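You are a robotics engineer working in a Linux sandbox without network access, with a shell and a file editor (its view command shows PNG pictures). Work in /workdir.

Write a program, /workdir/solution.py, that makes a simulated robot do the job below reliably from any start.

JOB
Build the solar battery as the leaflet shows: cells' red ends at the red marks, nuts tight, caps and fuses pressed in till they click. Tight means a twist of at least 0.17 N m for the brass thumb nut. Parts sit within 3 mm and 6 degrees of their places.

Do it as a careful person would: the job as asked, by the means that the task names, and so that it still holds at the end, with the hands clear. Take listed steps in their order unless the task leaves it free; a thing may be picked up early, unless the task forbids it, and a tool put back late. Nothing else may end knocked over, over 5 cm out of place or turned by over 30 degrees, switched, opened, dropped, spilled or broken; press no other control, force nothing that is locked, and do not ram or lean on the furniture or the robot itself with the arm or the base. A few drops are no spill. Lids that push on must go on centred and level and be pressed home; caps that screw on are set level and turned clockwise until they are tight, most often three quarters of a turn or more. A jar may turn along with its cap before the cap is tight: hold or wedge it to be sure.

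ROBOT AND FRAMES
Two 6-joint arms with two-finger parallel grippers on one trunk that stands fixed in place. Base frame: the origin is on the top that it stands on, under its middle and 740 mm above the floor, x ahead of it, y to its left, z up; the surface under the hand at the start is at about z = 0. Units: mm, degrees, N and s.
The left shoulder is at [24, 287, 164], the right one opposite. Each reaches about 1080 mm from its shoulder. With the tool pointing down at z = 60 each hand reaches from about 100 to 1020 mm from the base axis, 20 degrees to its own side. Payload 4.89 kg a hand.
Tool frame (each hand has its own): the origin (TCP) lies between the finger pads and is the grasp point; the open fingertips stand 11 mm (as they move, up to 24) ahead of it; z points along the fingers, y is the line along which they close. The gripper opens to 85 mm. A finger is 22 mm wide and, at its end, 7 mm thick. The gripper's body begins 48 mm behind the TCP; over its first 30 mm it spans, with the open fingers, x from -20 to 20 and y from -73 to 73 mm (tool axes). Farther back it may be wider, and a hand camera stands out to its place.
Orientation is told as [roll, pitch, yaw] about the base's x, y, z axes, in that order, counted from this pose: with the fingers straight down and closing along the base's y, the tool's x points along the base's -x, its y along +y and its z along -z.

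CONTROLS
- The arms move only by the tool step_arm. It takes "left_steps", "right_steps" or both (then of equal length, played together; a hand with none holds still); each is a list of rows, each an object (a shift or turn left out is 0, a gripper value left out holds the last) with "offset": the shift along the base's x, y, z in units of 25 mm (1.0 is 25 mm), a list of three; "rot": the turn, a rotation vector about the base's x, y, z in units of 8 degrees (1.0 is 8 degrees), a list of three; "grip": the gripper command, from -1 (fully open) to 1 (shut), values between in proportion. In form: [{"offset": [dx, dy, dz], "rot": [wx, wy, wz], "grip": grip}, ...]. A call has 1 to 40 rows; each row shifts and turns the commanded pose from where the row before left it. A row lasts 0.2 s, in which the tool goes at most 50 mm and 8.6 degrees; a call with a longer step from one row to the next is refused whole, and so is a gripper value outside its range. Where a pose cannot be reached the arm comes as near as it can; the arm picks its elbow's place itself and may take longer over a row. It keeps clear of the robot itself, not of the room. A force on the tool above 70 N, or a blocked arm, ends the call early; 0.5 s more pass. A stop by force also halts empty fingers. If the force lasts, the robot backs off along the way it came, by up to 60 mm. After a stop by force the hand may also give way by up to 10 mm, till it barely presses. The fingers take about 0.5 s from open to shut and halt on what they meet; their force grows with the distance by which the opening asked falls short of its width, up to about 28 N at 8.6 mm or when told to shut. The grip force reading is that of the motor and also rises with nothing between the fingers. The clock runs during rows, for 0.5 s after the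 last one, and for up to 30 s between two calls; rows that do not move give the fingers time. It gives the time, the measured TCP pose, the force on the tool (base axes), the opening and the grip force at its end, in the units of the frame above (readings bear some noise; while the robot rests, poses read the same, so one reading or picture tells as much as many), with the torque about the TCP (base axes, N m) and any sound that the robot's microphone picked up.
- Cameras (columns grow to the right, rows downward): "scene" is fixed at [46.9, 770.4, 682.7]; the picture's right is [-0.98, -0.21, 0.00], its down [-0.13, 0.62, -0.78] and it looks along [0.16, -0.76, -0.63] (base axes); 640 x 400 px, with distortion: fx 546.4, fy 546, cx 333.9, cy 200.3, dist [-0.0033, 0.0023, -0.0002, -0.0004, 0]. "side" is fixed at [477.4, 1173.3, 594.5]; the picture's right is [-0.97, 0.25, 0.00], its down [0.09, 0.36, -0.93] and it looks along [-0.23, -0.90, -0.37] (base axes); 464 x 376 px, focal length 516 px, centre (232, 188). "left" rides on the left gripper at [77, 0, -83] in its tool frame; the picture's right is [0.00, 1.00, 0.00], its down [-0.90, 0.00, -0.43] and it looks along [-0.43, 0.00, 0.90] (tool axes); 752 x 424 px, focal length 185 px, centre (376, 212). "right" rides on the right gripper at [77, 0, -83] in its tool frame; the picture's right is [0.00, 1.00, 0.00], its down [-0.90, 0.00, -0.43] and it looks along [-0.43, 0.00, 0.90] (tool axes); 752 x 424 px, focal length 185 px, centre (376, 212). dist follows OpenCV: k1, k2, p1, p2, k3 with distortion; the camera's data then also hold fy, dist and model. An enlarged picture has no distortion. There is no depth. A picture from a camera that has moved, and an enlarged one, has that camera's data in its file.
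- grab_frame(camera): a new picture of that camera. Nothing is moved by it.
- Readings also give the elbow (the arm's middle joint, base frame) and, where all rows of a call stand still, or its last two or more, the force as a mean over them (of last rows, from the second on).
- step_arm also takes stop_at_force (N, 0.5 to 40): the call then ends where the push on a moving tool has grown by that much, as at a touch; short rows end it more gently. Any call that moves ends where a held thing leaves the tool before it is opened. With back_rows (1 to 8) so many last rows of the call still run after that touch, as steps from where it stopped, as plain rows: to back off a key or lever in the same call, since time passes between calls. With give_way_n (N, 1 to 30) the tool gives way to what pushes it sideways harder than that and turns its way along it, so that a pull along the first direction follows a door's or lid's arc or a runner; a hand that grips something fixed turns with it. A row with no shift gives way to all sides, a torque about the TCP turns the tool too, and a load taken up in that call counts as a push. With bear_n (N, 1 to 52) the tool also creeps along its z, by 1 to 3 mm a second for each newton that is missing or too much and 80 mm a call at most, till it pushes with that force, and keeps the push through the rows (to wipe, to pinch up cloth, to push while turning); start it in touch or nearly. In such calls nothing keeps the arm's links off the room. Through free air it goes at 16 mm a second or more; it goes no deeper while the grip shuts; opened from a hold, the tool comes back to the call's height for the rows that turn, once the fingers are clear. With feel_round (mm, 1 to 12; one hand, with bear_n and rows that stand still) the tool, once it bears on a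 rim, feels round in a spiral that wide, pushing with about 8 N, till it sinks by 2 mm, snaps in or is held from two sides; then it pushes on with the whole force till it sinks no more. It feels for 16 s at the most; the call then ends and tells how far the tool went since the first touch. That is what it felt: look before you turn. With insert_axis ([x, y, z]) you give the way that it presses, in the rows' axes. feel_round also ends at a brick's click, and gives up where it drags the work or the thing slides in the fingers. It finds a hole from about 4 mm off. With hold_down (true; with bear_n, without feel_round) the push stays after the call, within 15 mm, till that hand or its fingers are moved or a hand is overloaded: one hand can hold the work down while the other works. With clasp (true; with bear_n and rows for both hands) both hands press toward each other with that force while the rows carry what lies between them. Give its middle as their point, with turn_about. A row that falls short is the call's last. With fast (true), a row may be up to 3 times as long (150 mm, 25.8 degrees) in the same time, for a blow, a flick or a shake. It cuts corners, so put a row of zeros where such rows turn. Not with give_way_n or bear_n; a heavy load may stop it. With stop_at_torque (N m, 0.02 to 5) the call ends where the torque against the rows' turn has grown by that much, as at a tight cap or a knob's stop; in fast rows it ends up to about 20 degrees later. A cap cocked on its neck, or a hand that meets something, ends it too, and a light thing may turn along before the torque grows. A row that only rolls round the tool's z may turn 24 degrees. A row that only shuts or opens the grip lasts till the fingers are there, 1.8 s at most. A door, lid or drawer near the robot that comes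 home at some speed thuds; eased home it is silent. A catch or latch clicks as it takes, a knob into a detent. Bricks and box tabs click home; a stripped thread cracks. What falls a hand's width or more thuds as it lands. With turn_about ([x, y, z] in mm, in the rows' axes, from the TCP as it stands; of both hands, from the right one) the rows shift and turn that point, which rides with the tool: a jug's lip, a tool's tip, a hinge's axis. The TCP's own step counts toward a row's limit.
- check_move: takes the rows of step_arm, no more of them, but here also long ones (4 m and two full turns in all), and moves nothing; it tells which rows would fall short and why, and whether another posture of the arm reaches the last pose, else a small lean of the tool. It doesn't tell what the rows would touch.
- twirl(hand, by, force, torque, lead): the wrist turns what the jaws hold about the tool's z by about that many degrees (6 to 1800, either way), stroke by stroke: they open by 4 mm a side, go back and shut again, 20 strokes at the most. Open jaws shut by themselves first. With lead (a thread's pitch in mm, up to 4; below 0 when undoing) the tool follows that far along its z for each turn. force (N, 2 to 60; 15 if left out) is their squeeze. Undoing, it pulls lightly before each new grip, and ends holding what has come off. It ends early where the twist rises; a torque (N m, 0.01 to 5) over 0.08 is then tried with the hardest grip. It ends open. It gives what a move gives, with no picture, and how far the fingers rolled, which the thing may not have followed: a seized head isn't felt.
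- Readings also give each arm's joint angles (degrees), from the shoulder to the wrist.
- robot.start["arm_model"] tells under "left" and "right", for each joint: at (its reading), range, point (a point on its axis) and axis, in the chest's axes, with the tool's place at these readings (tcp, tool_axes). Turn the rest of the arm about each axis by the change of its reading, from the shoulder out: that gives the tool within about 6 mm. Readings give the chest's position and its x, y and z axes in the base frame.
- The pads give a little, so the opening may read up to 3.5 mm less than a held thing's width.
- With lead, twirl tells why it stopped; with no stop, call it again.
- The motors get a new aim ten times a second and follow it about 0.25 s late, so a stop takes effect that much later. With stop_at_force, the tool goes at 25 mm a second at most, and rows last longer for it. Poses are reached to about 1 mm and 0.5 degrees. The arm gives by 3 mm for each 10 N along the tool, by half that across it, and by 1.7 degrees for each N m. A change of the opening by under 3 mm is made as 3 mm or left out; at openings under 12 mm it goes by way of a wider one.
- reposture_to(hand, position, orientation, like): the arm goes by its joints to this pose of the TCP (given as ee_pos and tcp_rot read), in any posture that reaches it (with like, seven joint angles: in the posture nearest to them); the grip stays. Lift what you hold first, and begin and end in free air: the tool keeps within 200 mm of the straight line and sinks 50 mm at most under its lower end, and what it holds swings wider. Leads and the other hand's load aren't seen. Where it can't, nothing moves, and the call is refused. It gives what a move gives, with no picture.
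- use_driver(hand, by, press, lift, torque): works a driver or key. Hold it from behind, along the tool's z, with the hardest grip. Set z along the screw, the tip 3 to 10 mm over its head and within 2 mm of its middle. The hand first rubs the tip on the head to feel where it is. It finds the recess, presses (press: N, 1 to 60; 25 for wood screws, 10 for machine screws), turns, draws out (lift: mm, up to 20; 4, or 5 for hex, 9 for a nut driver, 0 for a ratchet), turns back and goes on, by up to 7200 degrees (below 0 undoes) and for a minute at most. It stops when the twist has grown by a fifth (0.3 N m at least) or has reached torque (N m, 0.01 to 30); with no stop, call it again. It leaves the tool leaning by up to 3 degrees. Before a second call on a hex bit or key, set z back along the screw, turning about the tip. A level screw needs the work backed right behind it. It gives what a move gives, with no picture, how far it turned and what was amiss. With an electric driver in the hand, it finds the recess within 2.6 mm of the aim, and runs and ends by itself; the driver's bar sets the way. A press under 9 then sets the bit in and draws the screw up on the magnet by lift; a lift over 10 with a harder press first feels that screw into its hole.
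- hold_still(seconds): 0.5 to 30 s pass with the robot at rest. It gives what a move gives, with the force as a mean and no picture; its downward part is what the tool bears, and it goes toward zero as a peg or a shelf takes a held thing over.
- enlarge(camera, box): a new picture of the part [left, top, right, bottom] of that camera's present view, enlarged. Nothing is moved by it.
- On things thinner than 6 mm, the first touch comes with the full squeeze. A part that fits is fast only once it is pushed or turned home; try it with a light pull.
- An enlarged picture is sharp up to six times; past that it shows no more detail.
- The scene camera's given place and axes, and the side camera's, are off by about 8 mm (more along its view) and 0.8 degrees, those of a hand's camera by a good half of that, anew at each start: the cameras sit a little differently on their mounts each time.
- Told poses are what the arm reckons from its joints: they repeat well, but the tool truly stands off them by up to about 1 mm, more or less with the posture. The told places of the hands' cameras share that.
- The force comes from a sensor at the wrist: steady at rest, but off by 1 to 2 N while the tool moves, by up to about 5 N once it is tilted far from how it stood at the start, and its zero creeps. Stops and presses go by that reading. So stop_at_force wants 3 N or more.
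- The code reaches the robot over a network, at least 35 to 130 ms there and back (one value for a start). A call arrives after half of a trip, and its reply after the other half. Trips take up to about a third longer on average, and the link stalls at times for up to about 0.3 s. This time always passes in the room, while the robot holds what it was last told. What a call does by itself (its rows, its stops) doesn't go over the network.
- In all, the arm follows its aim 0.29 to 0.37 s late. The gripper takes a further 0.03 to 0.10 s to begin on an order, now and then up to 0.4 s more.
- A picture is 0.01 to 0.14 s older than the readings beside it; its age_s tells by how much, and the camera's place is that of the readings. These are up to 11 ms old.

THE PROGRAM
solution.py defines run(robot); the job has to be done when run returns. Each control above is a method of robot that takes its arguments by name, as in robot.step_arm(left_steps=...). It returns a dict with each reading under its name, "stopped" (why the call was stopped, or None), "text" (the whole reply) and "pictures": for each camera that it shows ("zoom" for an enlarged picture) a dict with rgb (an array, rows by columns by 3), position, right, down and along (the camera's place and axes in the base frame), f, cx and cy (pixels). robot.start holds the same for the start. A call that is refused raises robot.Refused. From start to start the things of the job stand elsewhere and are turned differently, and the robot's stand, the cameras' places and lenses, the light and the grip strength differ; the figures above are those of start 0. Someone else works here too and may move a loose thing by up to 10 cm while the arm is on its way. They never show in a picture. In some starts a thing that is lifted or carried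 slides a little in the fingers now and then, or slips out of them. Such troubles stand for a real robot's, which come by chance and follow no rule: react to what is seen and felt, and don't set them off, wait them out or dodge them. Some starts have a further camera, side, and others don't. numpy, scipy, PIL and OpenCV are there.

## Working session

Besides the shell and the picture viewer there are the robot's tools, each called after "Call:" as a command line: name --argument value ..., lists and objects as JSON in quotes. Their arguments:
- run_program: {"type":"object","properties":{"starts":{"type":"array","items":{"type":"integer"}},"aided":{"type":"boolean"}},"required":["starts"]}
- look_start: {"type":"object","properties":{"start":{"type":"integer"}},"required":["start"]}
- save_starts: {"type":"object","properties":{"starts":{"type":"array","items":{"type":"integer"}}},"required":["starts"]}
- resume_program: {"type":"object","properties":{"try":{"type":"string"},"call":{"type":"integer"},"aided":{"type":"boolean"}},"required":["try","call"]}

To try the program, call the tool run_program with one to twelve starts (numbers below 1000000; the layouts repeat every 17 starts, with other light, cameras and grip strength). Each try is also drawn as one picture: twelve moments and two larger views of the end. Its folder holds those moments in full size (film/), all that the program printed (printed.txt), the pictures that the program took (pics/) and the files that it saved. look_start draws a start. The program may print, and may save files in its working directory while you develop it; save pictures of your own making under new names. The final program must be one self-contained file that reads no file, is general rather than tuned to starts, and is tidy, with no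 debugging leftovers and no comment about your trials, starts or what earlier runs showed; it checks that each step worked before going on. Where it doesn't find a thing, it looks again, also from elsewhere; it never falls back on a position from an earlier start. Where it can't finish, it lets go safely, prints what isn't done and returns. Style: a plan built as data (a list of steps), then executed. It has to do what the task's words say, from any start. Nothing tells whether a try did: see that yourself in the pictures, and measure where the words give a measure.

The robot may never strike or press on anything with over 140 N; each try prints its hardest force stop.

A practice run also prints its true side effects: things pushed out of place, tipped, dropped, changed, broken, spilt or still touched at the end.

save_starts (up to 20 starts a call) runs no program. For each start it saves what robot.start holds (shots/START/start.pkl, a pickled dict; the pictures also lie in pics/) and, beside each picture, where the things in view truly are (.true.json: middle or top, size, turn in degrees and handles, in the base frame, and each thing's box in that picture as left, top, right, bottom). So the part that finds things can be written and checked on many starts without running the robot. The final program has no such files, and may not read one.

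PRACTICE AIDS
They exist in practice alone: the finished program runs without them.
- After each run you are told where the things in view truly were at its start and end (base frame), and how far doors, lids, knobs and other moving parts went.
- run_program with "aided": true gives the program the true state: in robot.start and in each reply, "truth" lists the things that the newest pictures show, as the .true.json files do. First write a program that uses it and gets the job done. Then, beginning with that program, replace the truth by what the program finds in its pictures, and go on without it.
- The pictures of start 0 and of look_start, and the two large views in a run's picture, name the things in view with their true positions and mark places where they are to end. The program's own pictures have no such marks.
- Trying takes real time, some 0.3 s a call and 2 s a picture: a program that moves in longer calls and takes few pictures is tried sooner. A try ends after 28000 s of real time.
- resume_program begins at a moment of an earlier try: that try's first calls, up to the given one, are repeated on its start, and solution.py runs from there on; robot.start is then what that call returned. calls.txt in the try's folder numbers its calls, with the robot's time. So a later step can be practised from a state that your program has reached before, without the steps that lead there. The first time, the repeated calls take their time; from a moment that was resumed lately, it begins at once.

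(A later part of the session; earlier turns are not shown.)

```bash
cd /workdir; wc dev/src/*.py; cat dev/src/00_head.py dev/src/10_parts.py
```

```text
   69   231  1886 dev/src/00_head.py
  189  1039  7536 dev/src/10_parts.py
  159  1014  8618 dev/src/20_arm.py
  447  3118 24877 dev/src/30_vision.py
  294  1970 16697 dev/src/40_room.py
 1158  7372 59614 total
"""Builds the solar battery: cells, clamp bar, busbars, thumb nuts, caps, fuses and guard.

Lengths are in mm, angles in degrees, poses are 4 x 4 matrices in the robot's base frame.
Parts are found by fitting solid models to the pictures of the two hand cameras.
"""
import dataclasses
import functools
import itertools
from dataclasses import dataclass

import cv2
import numpy as np
from scipy.spatial.transform import Rotation

X, Y, Z = np.eye(3)
TOOL_DOWN = np.diag([-1.0, 1.0, -1.0, 1.0])


class Trouble(Exception):
    """An attempt went wrong in a way that a fresh look and another attempt may mend."""


# ---------------------------------------------------------------- geometry

def pose(position=(0, 0, 0), rotation=None):
    result = np.eye(4)
    result[:3, 3] = position
    if rotation is not None:
        result[:3, :3] = rotation
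    return result


def shift(x=0.0, y=0.0, z=0.0):
    return pose((x, y, z))


def turn(axis, degrees):
    return pose(rotation=cv2.Rodrigues(np.radians(degrees) * np.asarray(axis, float))[0])


def inverse(frame):
    return pose(-frame[:3, 3] @ frame[:3, :3], frame[:3, :3].T)


def apply(frame, points):
    return np.asarray(points, float) @ frame[:3, :3].T + frame[:3, 3]


def moved(frame, step):
    """The frame shifted by step[:3] and turned about its own origin by the rotation vector step[3:]."""
    return pose(frame[:3, 3] + step[:3], turn(step[3:], 1)[:3, :3] @ frame[:3, :3])


def step_between(start, end):
    rotation = Rotation.from_matrix(end[:3, :3] @ start[:3, :3].T)
    return np.r_[end[:3, 3] - start[:3, 3], rotation.as_rotvec(degrees=True)]


def norm(vectors):
    return np.linalg.norm(vectors, axis=-1)


def unit(vectors):
    return vectors / np.maximum(norm(vectors), 1e-9)[..., None]


def angle_between(a, b):
    return np.degrees(np.arccos(np.clip(np.sum(unit(a) * unit(b), axis=-1), -1, 1)))

# ---------------------------------------------------------------- the parts

@dataclass
class Solid:
    """A box, or an upright cylinder, of one colour."""
    colour: str
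    centre: np.ndarray
    half: np.ndarray
    round: bool = False

    @property
    def corners(self):
        if self.round:
            spin = np.radians(np.arange(0, 360, 30))
            outline = np.c_[np.cos(spin), np.sin(spin)]
        else:
            outline = np.array([(1, 1), (1, -1), (-1, -1), (-1, 1)])
        return self.centre + self.half * np.array([(x, y, z) for x, y in outline for z in (-1, 1)])


def box(colour, size, x=0, y=0, bottom=0):
    return Solid(colour, np.array([x, y, bottom + size[2] / 2]), np.array(size) / 2)


def disc(colour, diameter, height, x=0, y=0, bottom=0):
    return Solid(colour, np.array([x, y, bottom + height / 2]), np.array([diameter, diameter, height]) / 2, True)


@dataclass
class Pinch:
    """Two opposite faces by which a part can be held: those of this box across this axis of the part."""
    faces: Solid
    axis: int


@dataclass(eq=False)
class Part:
    """A kind of part, upright in its own frame.

    spots: patches of colour that give it away in a picture, each with its middle.
    symmetry: how many turns about z leave it looking the same.
    rests: the part's axes that may point up when it lies loose, those nearer to upright first.
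    """
    name: str
    solids: list
    spots: list = ()
    symmetry: int = 1
    rests: tuple = (Z,)
    pinches: tuple = ()

    def __post_init__(self):
        self.corners = np.vstack([solid.corners for solid in self.solids])
        self.centre = (self.corners.min(0) + self.corners.max(0)) / 2
        self.radius = norm(self.corners - self.centre).max()


@dataclass(eq=False)
class Thing:
    """A part in its place. support: the share of its edges that the last pictures bore out; weight: how many they were."""
    part: Part
    pose: np.ndarray
    support: float = 0.0
    weight: float = 0.0

    @property
    def tilt(self):
        return angle_between(self.pose[:3, 2], Z)

    @property
    def centre(self):
        return apply(self.pose, self.part.centre)

    @property
    def corners(self):
        return apply(self.pose, self.part.corners)


PAINT = 0.1
ROUND = 24


def end_block(colour, sign):
    x = 109 * sign
    return [box(colour, (42, 116, 12), x, 0, 72), box("grey", (46, 124, 36), 111 * sign, 0, 36),
            disc("brass", 18, 4, 104 * sign, 33 * sign, 84), disc("brass", 6, 13.5, 104 * sign, 33 * sign, 88),
            disc("any", 5.5, 11.5, 104 * sign, 0, 84), box("black", (23, 3.7, PAINT), x, -36 * sign, 84)]


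def terminal(colour, sign):
    return [box(colour, (31, 32.5, PAINT), 0, 32.2 * sign, 76), disc("steel", 18, 3, 0, 33 * sign, 76),
            disc("any", 6, 11.5, 0, 33 * sign, 79)]


def busbar(colour):
    sleeve = box(colour, (24, 19, 10))
    holes = [disc("any", 7.2, PAINT, x, 0, 2.3) for x in (-26, 26)]
    return Part(f"{colour} busbar", [sleeve, box("copper", (70, 18, 2.3))] + holes,
                [(colour, (0, 0, 6)), ("copper", (23, 0, 1))], 2, (Z, Y, -Z),
                (Pinch(sleeve, 1), Pinch(sleeve, 2), Pinch(box(colour, (24, 19, 7), bottom=3), 0)))


def cap(colour):
    body = disc(colour, 20, 20)
    return Part(f"{colour} cap", [body, disc("any", 7, PAINT, bottom=-PAINT)], [(colour, (0, 0, 10))], ROUND, (Z, Y, -Z),
                (Pinch(body, 0),))


def fuse(colour):
    body = box(colour, (28, 9, 22))
    return Part(f"{colour} fuse", [body, box("steel", (22, 3, 11.5), bottom=-11.5)], [(colour, (0, 0, 11))], 2,
                (Z, Y, X, -Z), (Pinch(body, 1), Pinch(body, 0)))


BASE = Part("base", end_block("red", -1) + end_block("black", 1) + [box("grey", (268, 124, 36))]
            + [box("any", (35.2, 101.2, PAINT), x, 0, 36) for x in (-52, 0, 52)]
            + [box("red", (34, 11.4, PAINT), x, y, 36) for x, y in ((-52, -56.3), (0, 56.3), (52, -56.3))],
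            [("red", (-109, 0, 84))])
CELL_CASE = box("blue", (34, 100, 76))
CELL = Part("cell", [CELL_CASE] + terminal("red", -1) + terminal("black", 1),
            [("red", (0, -32, 76)), ("blue", (0, 0, 38))], 1, (Z, Y, -Y, X, -X),
            (Pinch(box("blue", (34, 60, 40), bottom=36), 0), Pinch(box("blue", (34, 30, 76)), 2)))
BAR = Part("clamp bar", [box("white", (226, 18, 10))] + [disc("any", 6.6, PAINT, x, 0, 10) for x in (-104, 104)],
           [("white", (0, 0, 5))], 2, (Z, Y), (Pinch(box("white", (30, 18, 10)), 1), Pinch(box("white", (30, 18, 10)), 2)))
NUT_HEAD = disc("brass", 23.3, 9, bottom=9)
NUT = Part("thumb nut", [NUT_HEAD, disc("brass", 13, 9), disc("any", 7, PAINT, bottom=18)],
           [("brass", (0, 0, 12))], ROUND, (Z, Y, -Z), (Pinch(NUT_HEAD, 0),))
GUARD_HANDLE = box("black", (60, 16, 19), bottom=50)
GUARD = Part("guard", [GUARD_HANDLE, box("clear", (268, 124, 50))], [("black", (0, 0, 60))], 2, (Z,),
             (Pinch(GUARD_HANDLE, 1),))
RED_BUSBAR, ORANGE_BUSBAR, BLACK_BUSBAR = busbar("red"), busbar("orange"), busbar("black")
RED_CAP, BLACK_CAP = cap("red"), cap("black")
GREEN_FUSE, YELLOW_FUSE = fuse("green"), fuse("yellow")


def fingertip(opening):
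    """How far ahead of the TCP the fingertips stand."""
    return np.sqrt(57.5 ** 2 - (opening / 2 - 5.6) ** 2) - 33


@functools.lru_cache(None)
def gripper(opening):
    tip, gap = fingertip(opening), opening / 2
    solids = [box("any", (40, 126 + opening / 4, 36), 0, 0, -84), disc("any", 80, 70, 0, 0, -150),
              box("any", (26, 34, 46), -44, 0, -124), box("any", (50, 46, 54), 75, 0, -122)]
    for sign in (-1, 1):
        solids += [box("any", (22, 7, 37), 0, sign * (gap + 3.5), tip - 37),
                   box("any", (15, 6, 30.5), 0, sign * (gap + 10), tip - 37),
                   box("any", (28, 14, 15), 0, sign * (gap + 14), tip - 37),
                   box("any", (40, 33, 24), 0, sign * (gap + 15.5), tip - 57),
                   box("any", (40, 30, 20), 0, sign * (39 + opening / 4), -54)]
    return Part("gripper", solids)


# ---------------------------------------------------------------- the plan

@dataclass(eq=False)
class Step:
    """A part and its seat in the base's frame.

    entry: how far above its seat the part first meets the base. let_go: the height at which it may be let go.
    finish: what is done to it then. lean: how far the tool may lean while putting it in.
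    """
    label: str
    part: Part
    seat: np.ndarray
    entry: float
    let_go: float = 1.5
    finish: str = ""
    lean: float = 0.0


PLAN = [
    Step("first cell", CELL, shift(-52, 0, 9), 27),
    Step("middle cell", CELL, shift(0, 0, 9) @ turn(Z, 180), 27),
    Step("last cell", CELL, shift(52, 0, 9), 27),
    Step("clamp bar", BAR, shift(0, 0, 85), 11),
    Step("red busbar", RED_BUSBAR, shift(-78, -33, 88), 14),
    Step("first orange busbar", ORANGE_BUSBAR, shift(-26, 33, 88), 12),
    Step("second orange busbar", ORANGE_BUSBAR, shift(26, -33, 88), 12),
    Step("black busbar", BLACK_BUSBAR, shift(78, 33, 88), 14),
    *[Step(f"nut {number + 1}", NUT, shift(x, y, 90.3), 9.7, 6.5, "tighten")
      for number, (x, y) in enumerate(itertools.product((-52, 0, 52), (-33, 33)))],
    Step("red cap", RED_CAP, shift(-104, -33, 90.3), 11.7, 4, "press"),
    Step("black cap", BLACK_CAP, shift(104, 33, 90.3), 11.7, 4, "press"),
    Step("green fuse", GREEN_FUSE, shift(-109, 36, 84), 11.5, 7, "press", 60),
    Step("yellow fuse", YELLOW_FUSE, shift(109, -36, 84), 11.5, 7, "press", 60),
    Step("guard", GUARD, shift(0, 0, 72), 12),
]
```

```bash
cd /workdir; cat dev/src/20_arm.py
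```

```text
# ---------------------------------------------------------------- arms

LINK_BALLS = ((3, 72), (3, 70), (8, 70), (2, 62), (7, 52), (3, 55), (2, 55), (3, 50))
HAND_BALLS = np.array([(0, 0, -90, 50), (0, 0, 0, 25), (0, 50, -50, 30), (0, -50, -50, 30), (80, 0, -96, 30)])
BALL_RADII = np.r_[[radius for count, radius in LINK_BALLS for _ in range(count)], HAND_BALLS[:, 3]]
COLUMN, TRUNK, LIMB, WRIST, HAND = slice(0, 3), slice(0, 14), slice(8, None), slice(22, 31), slice(27, None)


def gaps(balls, others, mine=slice(None), theirs=slice(None)):
    """The least distance between two sets of an arm's balls, for each pose."""
    apart = norm(balls[..., mine, None, :] - others[..., None, theirs, :])
    return (apart - BALL_RADII[mine, None] - BALL_RADII[theirs]).min((-1, -2))


class Arm:
    """One arm: its kinematics in the elbow-up posture, its readings and its moves."""

    def __init__(self, robot, name):
        self.robot, self.name = robot, name
        self.side = 1 if name == "left" else -1
        model, chest = robot.start["arm_model"][name], np.array(robot.start["chest position"])
        joints, across = np.array(model["point"]) + chest, np.array(model["axis"][1])
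        flat = joints - np.outer((joints - joints[0]) @ across, across)
        self.root = joints[0]
        self.shoulder_offset = abs((joints[1] - joints[0]) @ across)
        self.wrist_offset = abs((joints[6] - joints[0]) @ across)
        self.upper_arm, self.forearm = norm(flat[3] - flat[1]), norm(flat[4] - flat[3])
        self.wrist_link = abs((joints[6] - joints[5]) @ model["axis"][5])
        self.tool_length = abs((model["tcp"] + chest - joints[5]) @ model["axis"][6])
        self.reply, self.clicked, self.calibrated = robot.start, False, False
        self.table_colour = None
        self.aim = self.pose
        self.mount = inverse(self.pose) @ camera_frame(robot.start["pictures"][name])
        self.focal = robot.start["pictures"][name]["f"]
        self.picture_size = np.array(robot.start["pictures"][name]["rgb"].shape[1::-1])

    def reading(self, key):
        return self.reply[f"{self.name}_{key}"]

    @property
    def pose(self):
        rotation = Rotation.from_euler("xyz", self.reading("tcp_rot"), degrees=True).as_matrix()
        return pose(self.reading("ee_pos"), rotation) @ TOOL_DOWN

    @property
    def width(self):
        return self.reading("gripper_width")

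    def posture(self, tools):
        """For tool poses (n, 4, 4): the angles (swing, pitch, lean, roll), the links' corners and what is in reach."""
        along = tools[:, :3, 2]
        wrist = tools[:, :3, 3] - self.tool_length * along
        out = wrist - self.root
        radius = norm(out[:, :2])
        swing = np.arctan2(out[:, 1], out[:, 0]) + self.side * np.arcsin(np.minimum(self.wrist_offset / radius, 1))
        ahead = np.c_[np.cos(swing), np.sin(swing), 0 * swing]
        across = np.cross(Z, ahead)
        link = unit(np.cross(along, across))
        pitch = np.arctan2(link[:, 2], np.sum(link * ahead, 1))
        lean = np.arcsin(np.clip(np.sum(along * across, 1), -1, 1))
        back = -tools[:, :3, 0]
        roll = np.arctan2(np.sum(back * np.cross(link, along), 1), np.sum(back * link, 1))
        knuckle = wrist - self.wrist_link * link
        reach, rise = np.sum((knuckle - self.root) * ahead, 1), knuckle[:, 2] - self.root[2]
        span = np.hypot(reach, rise)
        spread = (self.upper_arm ** 2 + span ** 2 - self.forearm ** 2) / (2 * self.upper_arm * span)
        slope = np.arctan2(rise, reach) + np.arccos(np.clip(spread, -1, 1))
        elbow = self.root + self.upper_arm * (np.cos(slope)[:, None] * ahead + np.sin(slope)[:, None] * Z)
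        offset = -self.side * across
        corners = np.stack([self.root * [1, 1, 0] + 0 * wrist, self.root + 0 * wrist,
                            self.root + self.shoulder_offset * offset, elbow + self.shoulder_offset * offset, elbow,
                            knuckle - self.wrist_offset * offset, knuckle, wrist,
                            wrist + (self.tool_length - 110) * along], 1)
        angles = np.degrees(np.c_[swing, pitch, lean, roll])
        in_reach = ((radius > self.wrist_offset + 25) & (span > 135) & (span < self.upper_arm + self.forearm - 12)
                    & (abs(angles) < [160, 80, 70, 166]).all(1))
        return angles, corners, in_reach

    def balls(self, tools):
        """The middles of balls that fill the arm and the hand at each tool pose; their radii are BALL_RADII."""
        corners = self.posture(tools)[1]
        links = [corners[:, link] + share * (corners[:, link + 1] - corners[:, link])
                 for link, (count, _) in enumerate(LINK_BALLS) for share in np.arange(1, count + 1) / count]
        hand = HAND_BALLS[:, :3] @ np.swapaxes(tools[:, :3, :3], 1, 2) + tools[:, None, :3, 3]
        return np.concatenate([np.stack(links, 1), hand], 1)

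    def path(self, start, end, count=12):
        """Tool poses from start to end that swing round the arm's axis and keep the wrist within its range."""
        angles = self.posture(np.array([start, end]))[0]
        places = [apply(turn(Z, -swing), tool[:3, 3] - self.root) for tool, swing in zip((start, end), angles[:, 0])]
        tools = []
        for share in np.linspace(0, 1, count + 1)[1:]:
            swing, pitch, lean, roll = angles[0] + share * (angles[1] - angles[0])
            place = places[0] + share * (places[1] - places[0])
            tools.append(shift(*self.root) @ turn(Z, swing) @ shift(*place)
                         @ turn(Y, -pitch) @ turn(X, lean) @ turn(Z, roll) @ TOOL_DOWN)
        return tools

    def rows(self, tools, pace, twist):
        rows, last = [], self.aim
        for tool in tools:
            step = step_between(last, tool)
            count = max(1, int(np.ceil(max(norm(step[:3]) / pace, norm(step[3:]) / twist))))
            rows += [{"offset": list(step[:3] / count / 25), "rot": list(step[3:] / count / 8)} for _ in range(count)]
            last = tool
        return rows

    def call(self, control, **arguments):
        self.reply = getattr(self.robot, control)(**arguments)
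        self.clicked |= any(sound in str(self.reply.get("heard")) for sound in ("snap", "click"))

    def step(self, rows, **options):
        self.call("step_arm", **{f"{self.name}_steps": rows}, **options)

    def follow(self, tools, pace=45, opening=None, **options):
        """Moves through the poses, pace mm to a row; tells whether the last one was reached without a stop."""
        rows = self.rows(tools, pace, 8.2)
        if opening is not None:
            rows[0]["grip"] = grip_command(opening)
        for first in range(0, len(rows), 40):
            self.step(rows[first:first + 40], **options)
            if self.reply["stopped"] or "out of reach" in self.reply["text"]:
                self.aim = self.pose
                return False
        miss = step_between(tools[-1], self.pose)
        self.aim = moved(tools[-1], miss * (0.3 if norm(miss[:3]) < 2 else 1))
        return True

    def move(self, tools, **options):
        if not self.follow(tools, **options):
            raise Trouble(f"the {self.name} hand was stopped on its way")

    def lower(self, tool, force, pace=3):
        """Goes gently to a pose; tells whether it met something before."""
        return not self.follow([tool], pace, stop_at_force=force)

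    def bear(self, force, seconds, **options):
        """Pushes straight down with that force."""
        self.step([{}] * round(5 * seconds), bear_n=force, insert_axis=[0, 0, -1], **options)
        self.aim = shift(z=-0.45 * max(self.reading("ft_force")[2], 0)) @ self.pose

    def grip(self, opening):
        self.step([{"grip": grip_command(opening)}])

    def picture(self, points, margin=12):
        """A picture enlarged so far that it just shows the points."""
        local = apply(inverse(self.pose @ self.mount), points)
        pixels = self.picture_size / 2 + self.focal * local[:, :2] / np.maximum(local[:, 2:], 10)
        low, high = np.clip([pixels.min(0), pixels.max(0)], 0, self.picture_size)
        needed = high - low + 2 * margin * self.focal / np.median(local[:, 2])
        half = self.picture_size / 2 * np.clip(max(needed / self.picture_size), 1 / 6, 0.99)
        middle = np.clip((low + high) / 2, half, self.picture_size - half)
        reply = self.robot.enlarge(camera=self.name, box=[round(each) for each in np.r_[middle - half, middle + half]])
        return View(self, reply["pictures"]["zoom"])


def grip_command(opening):
    return float(np.clip(1 - 2 * opening / 85, -1, 1))
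```

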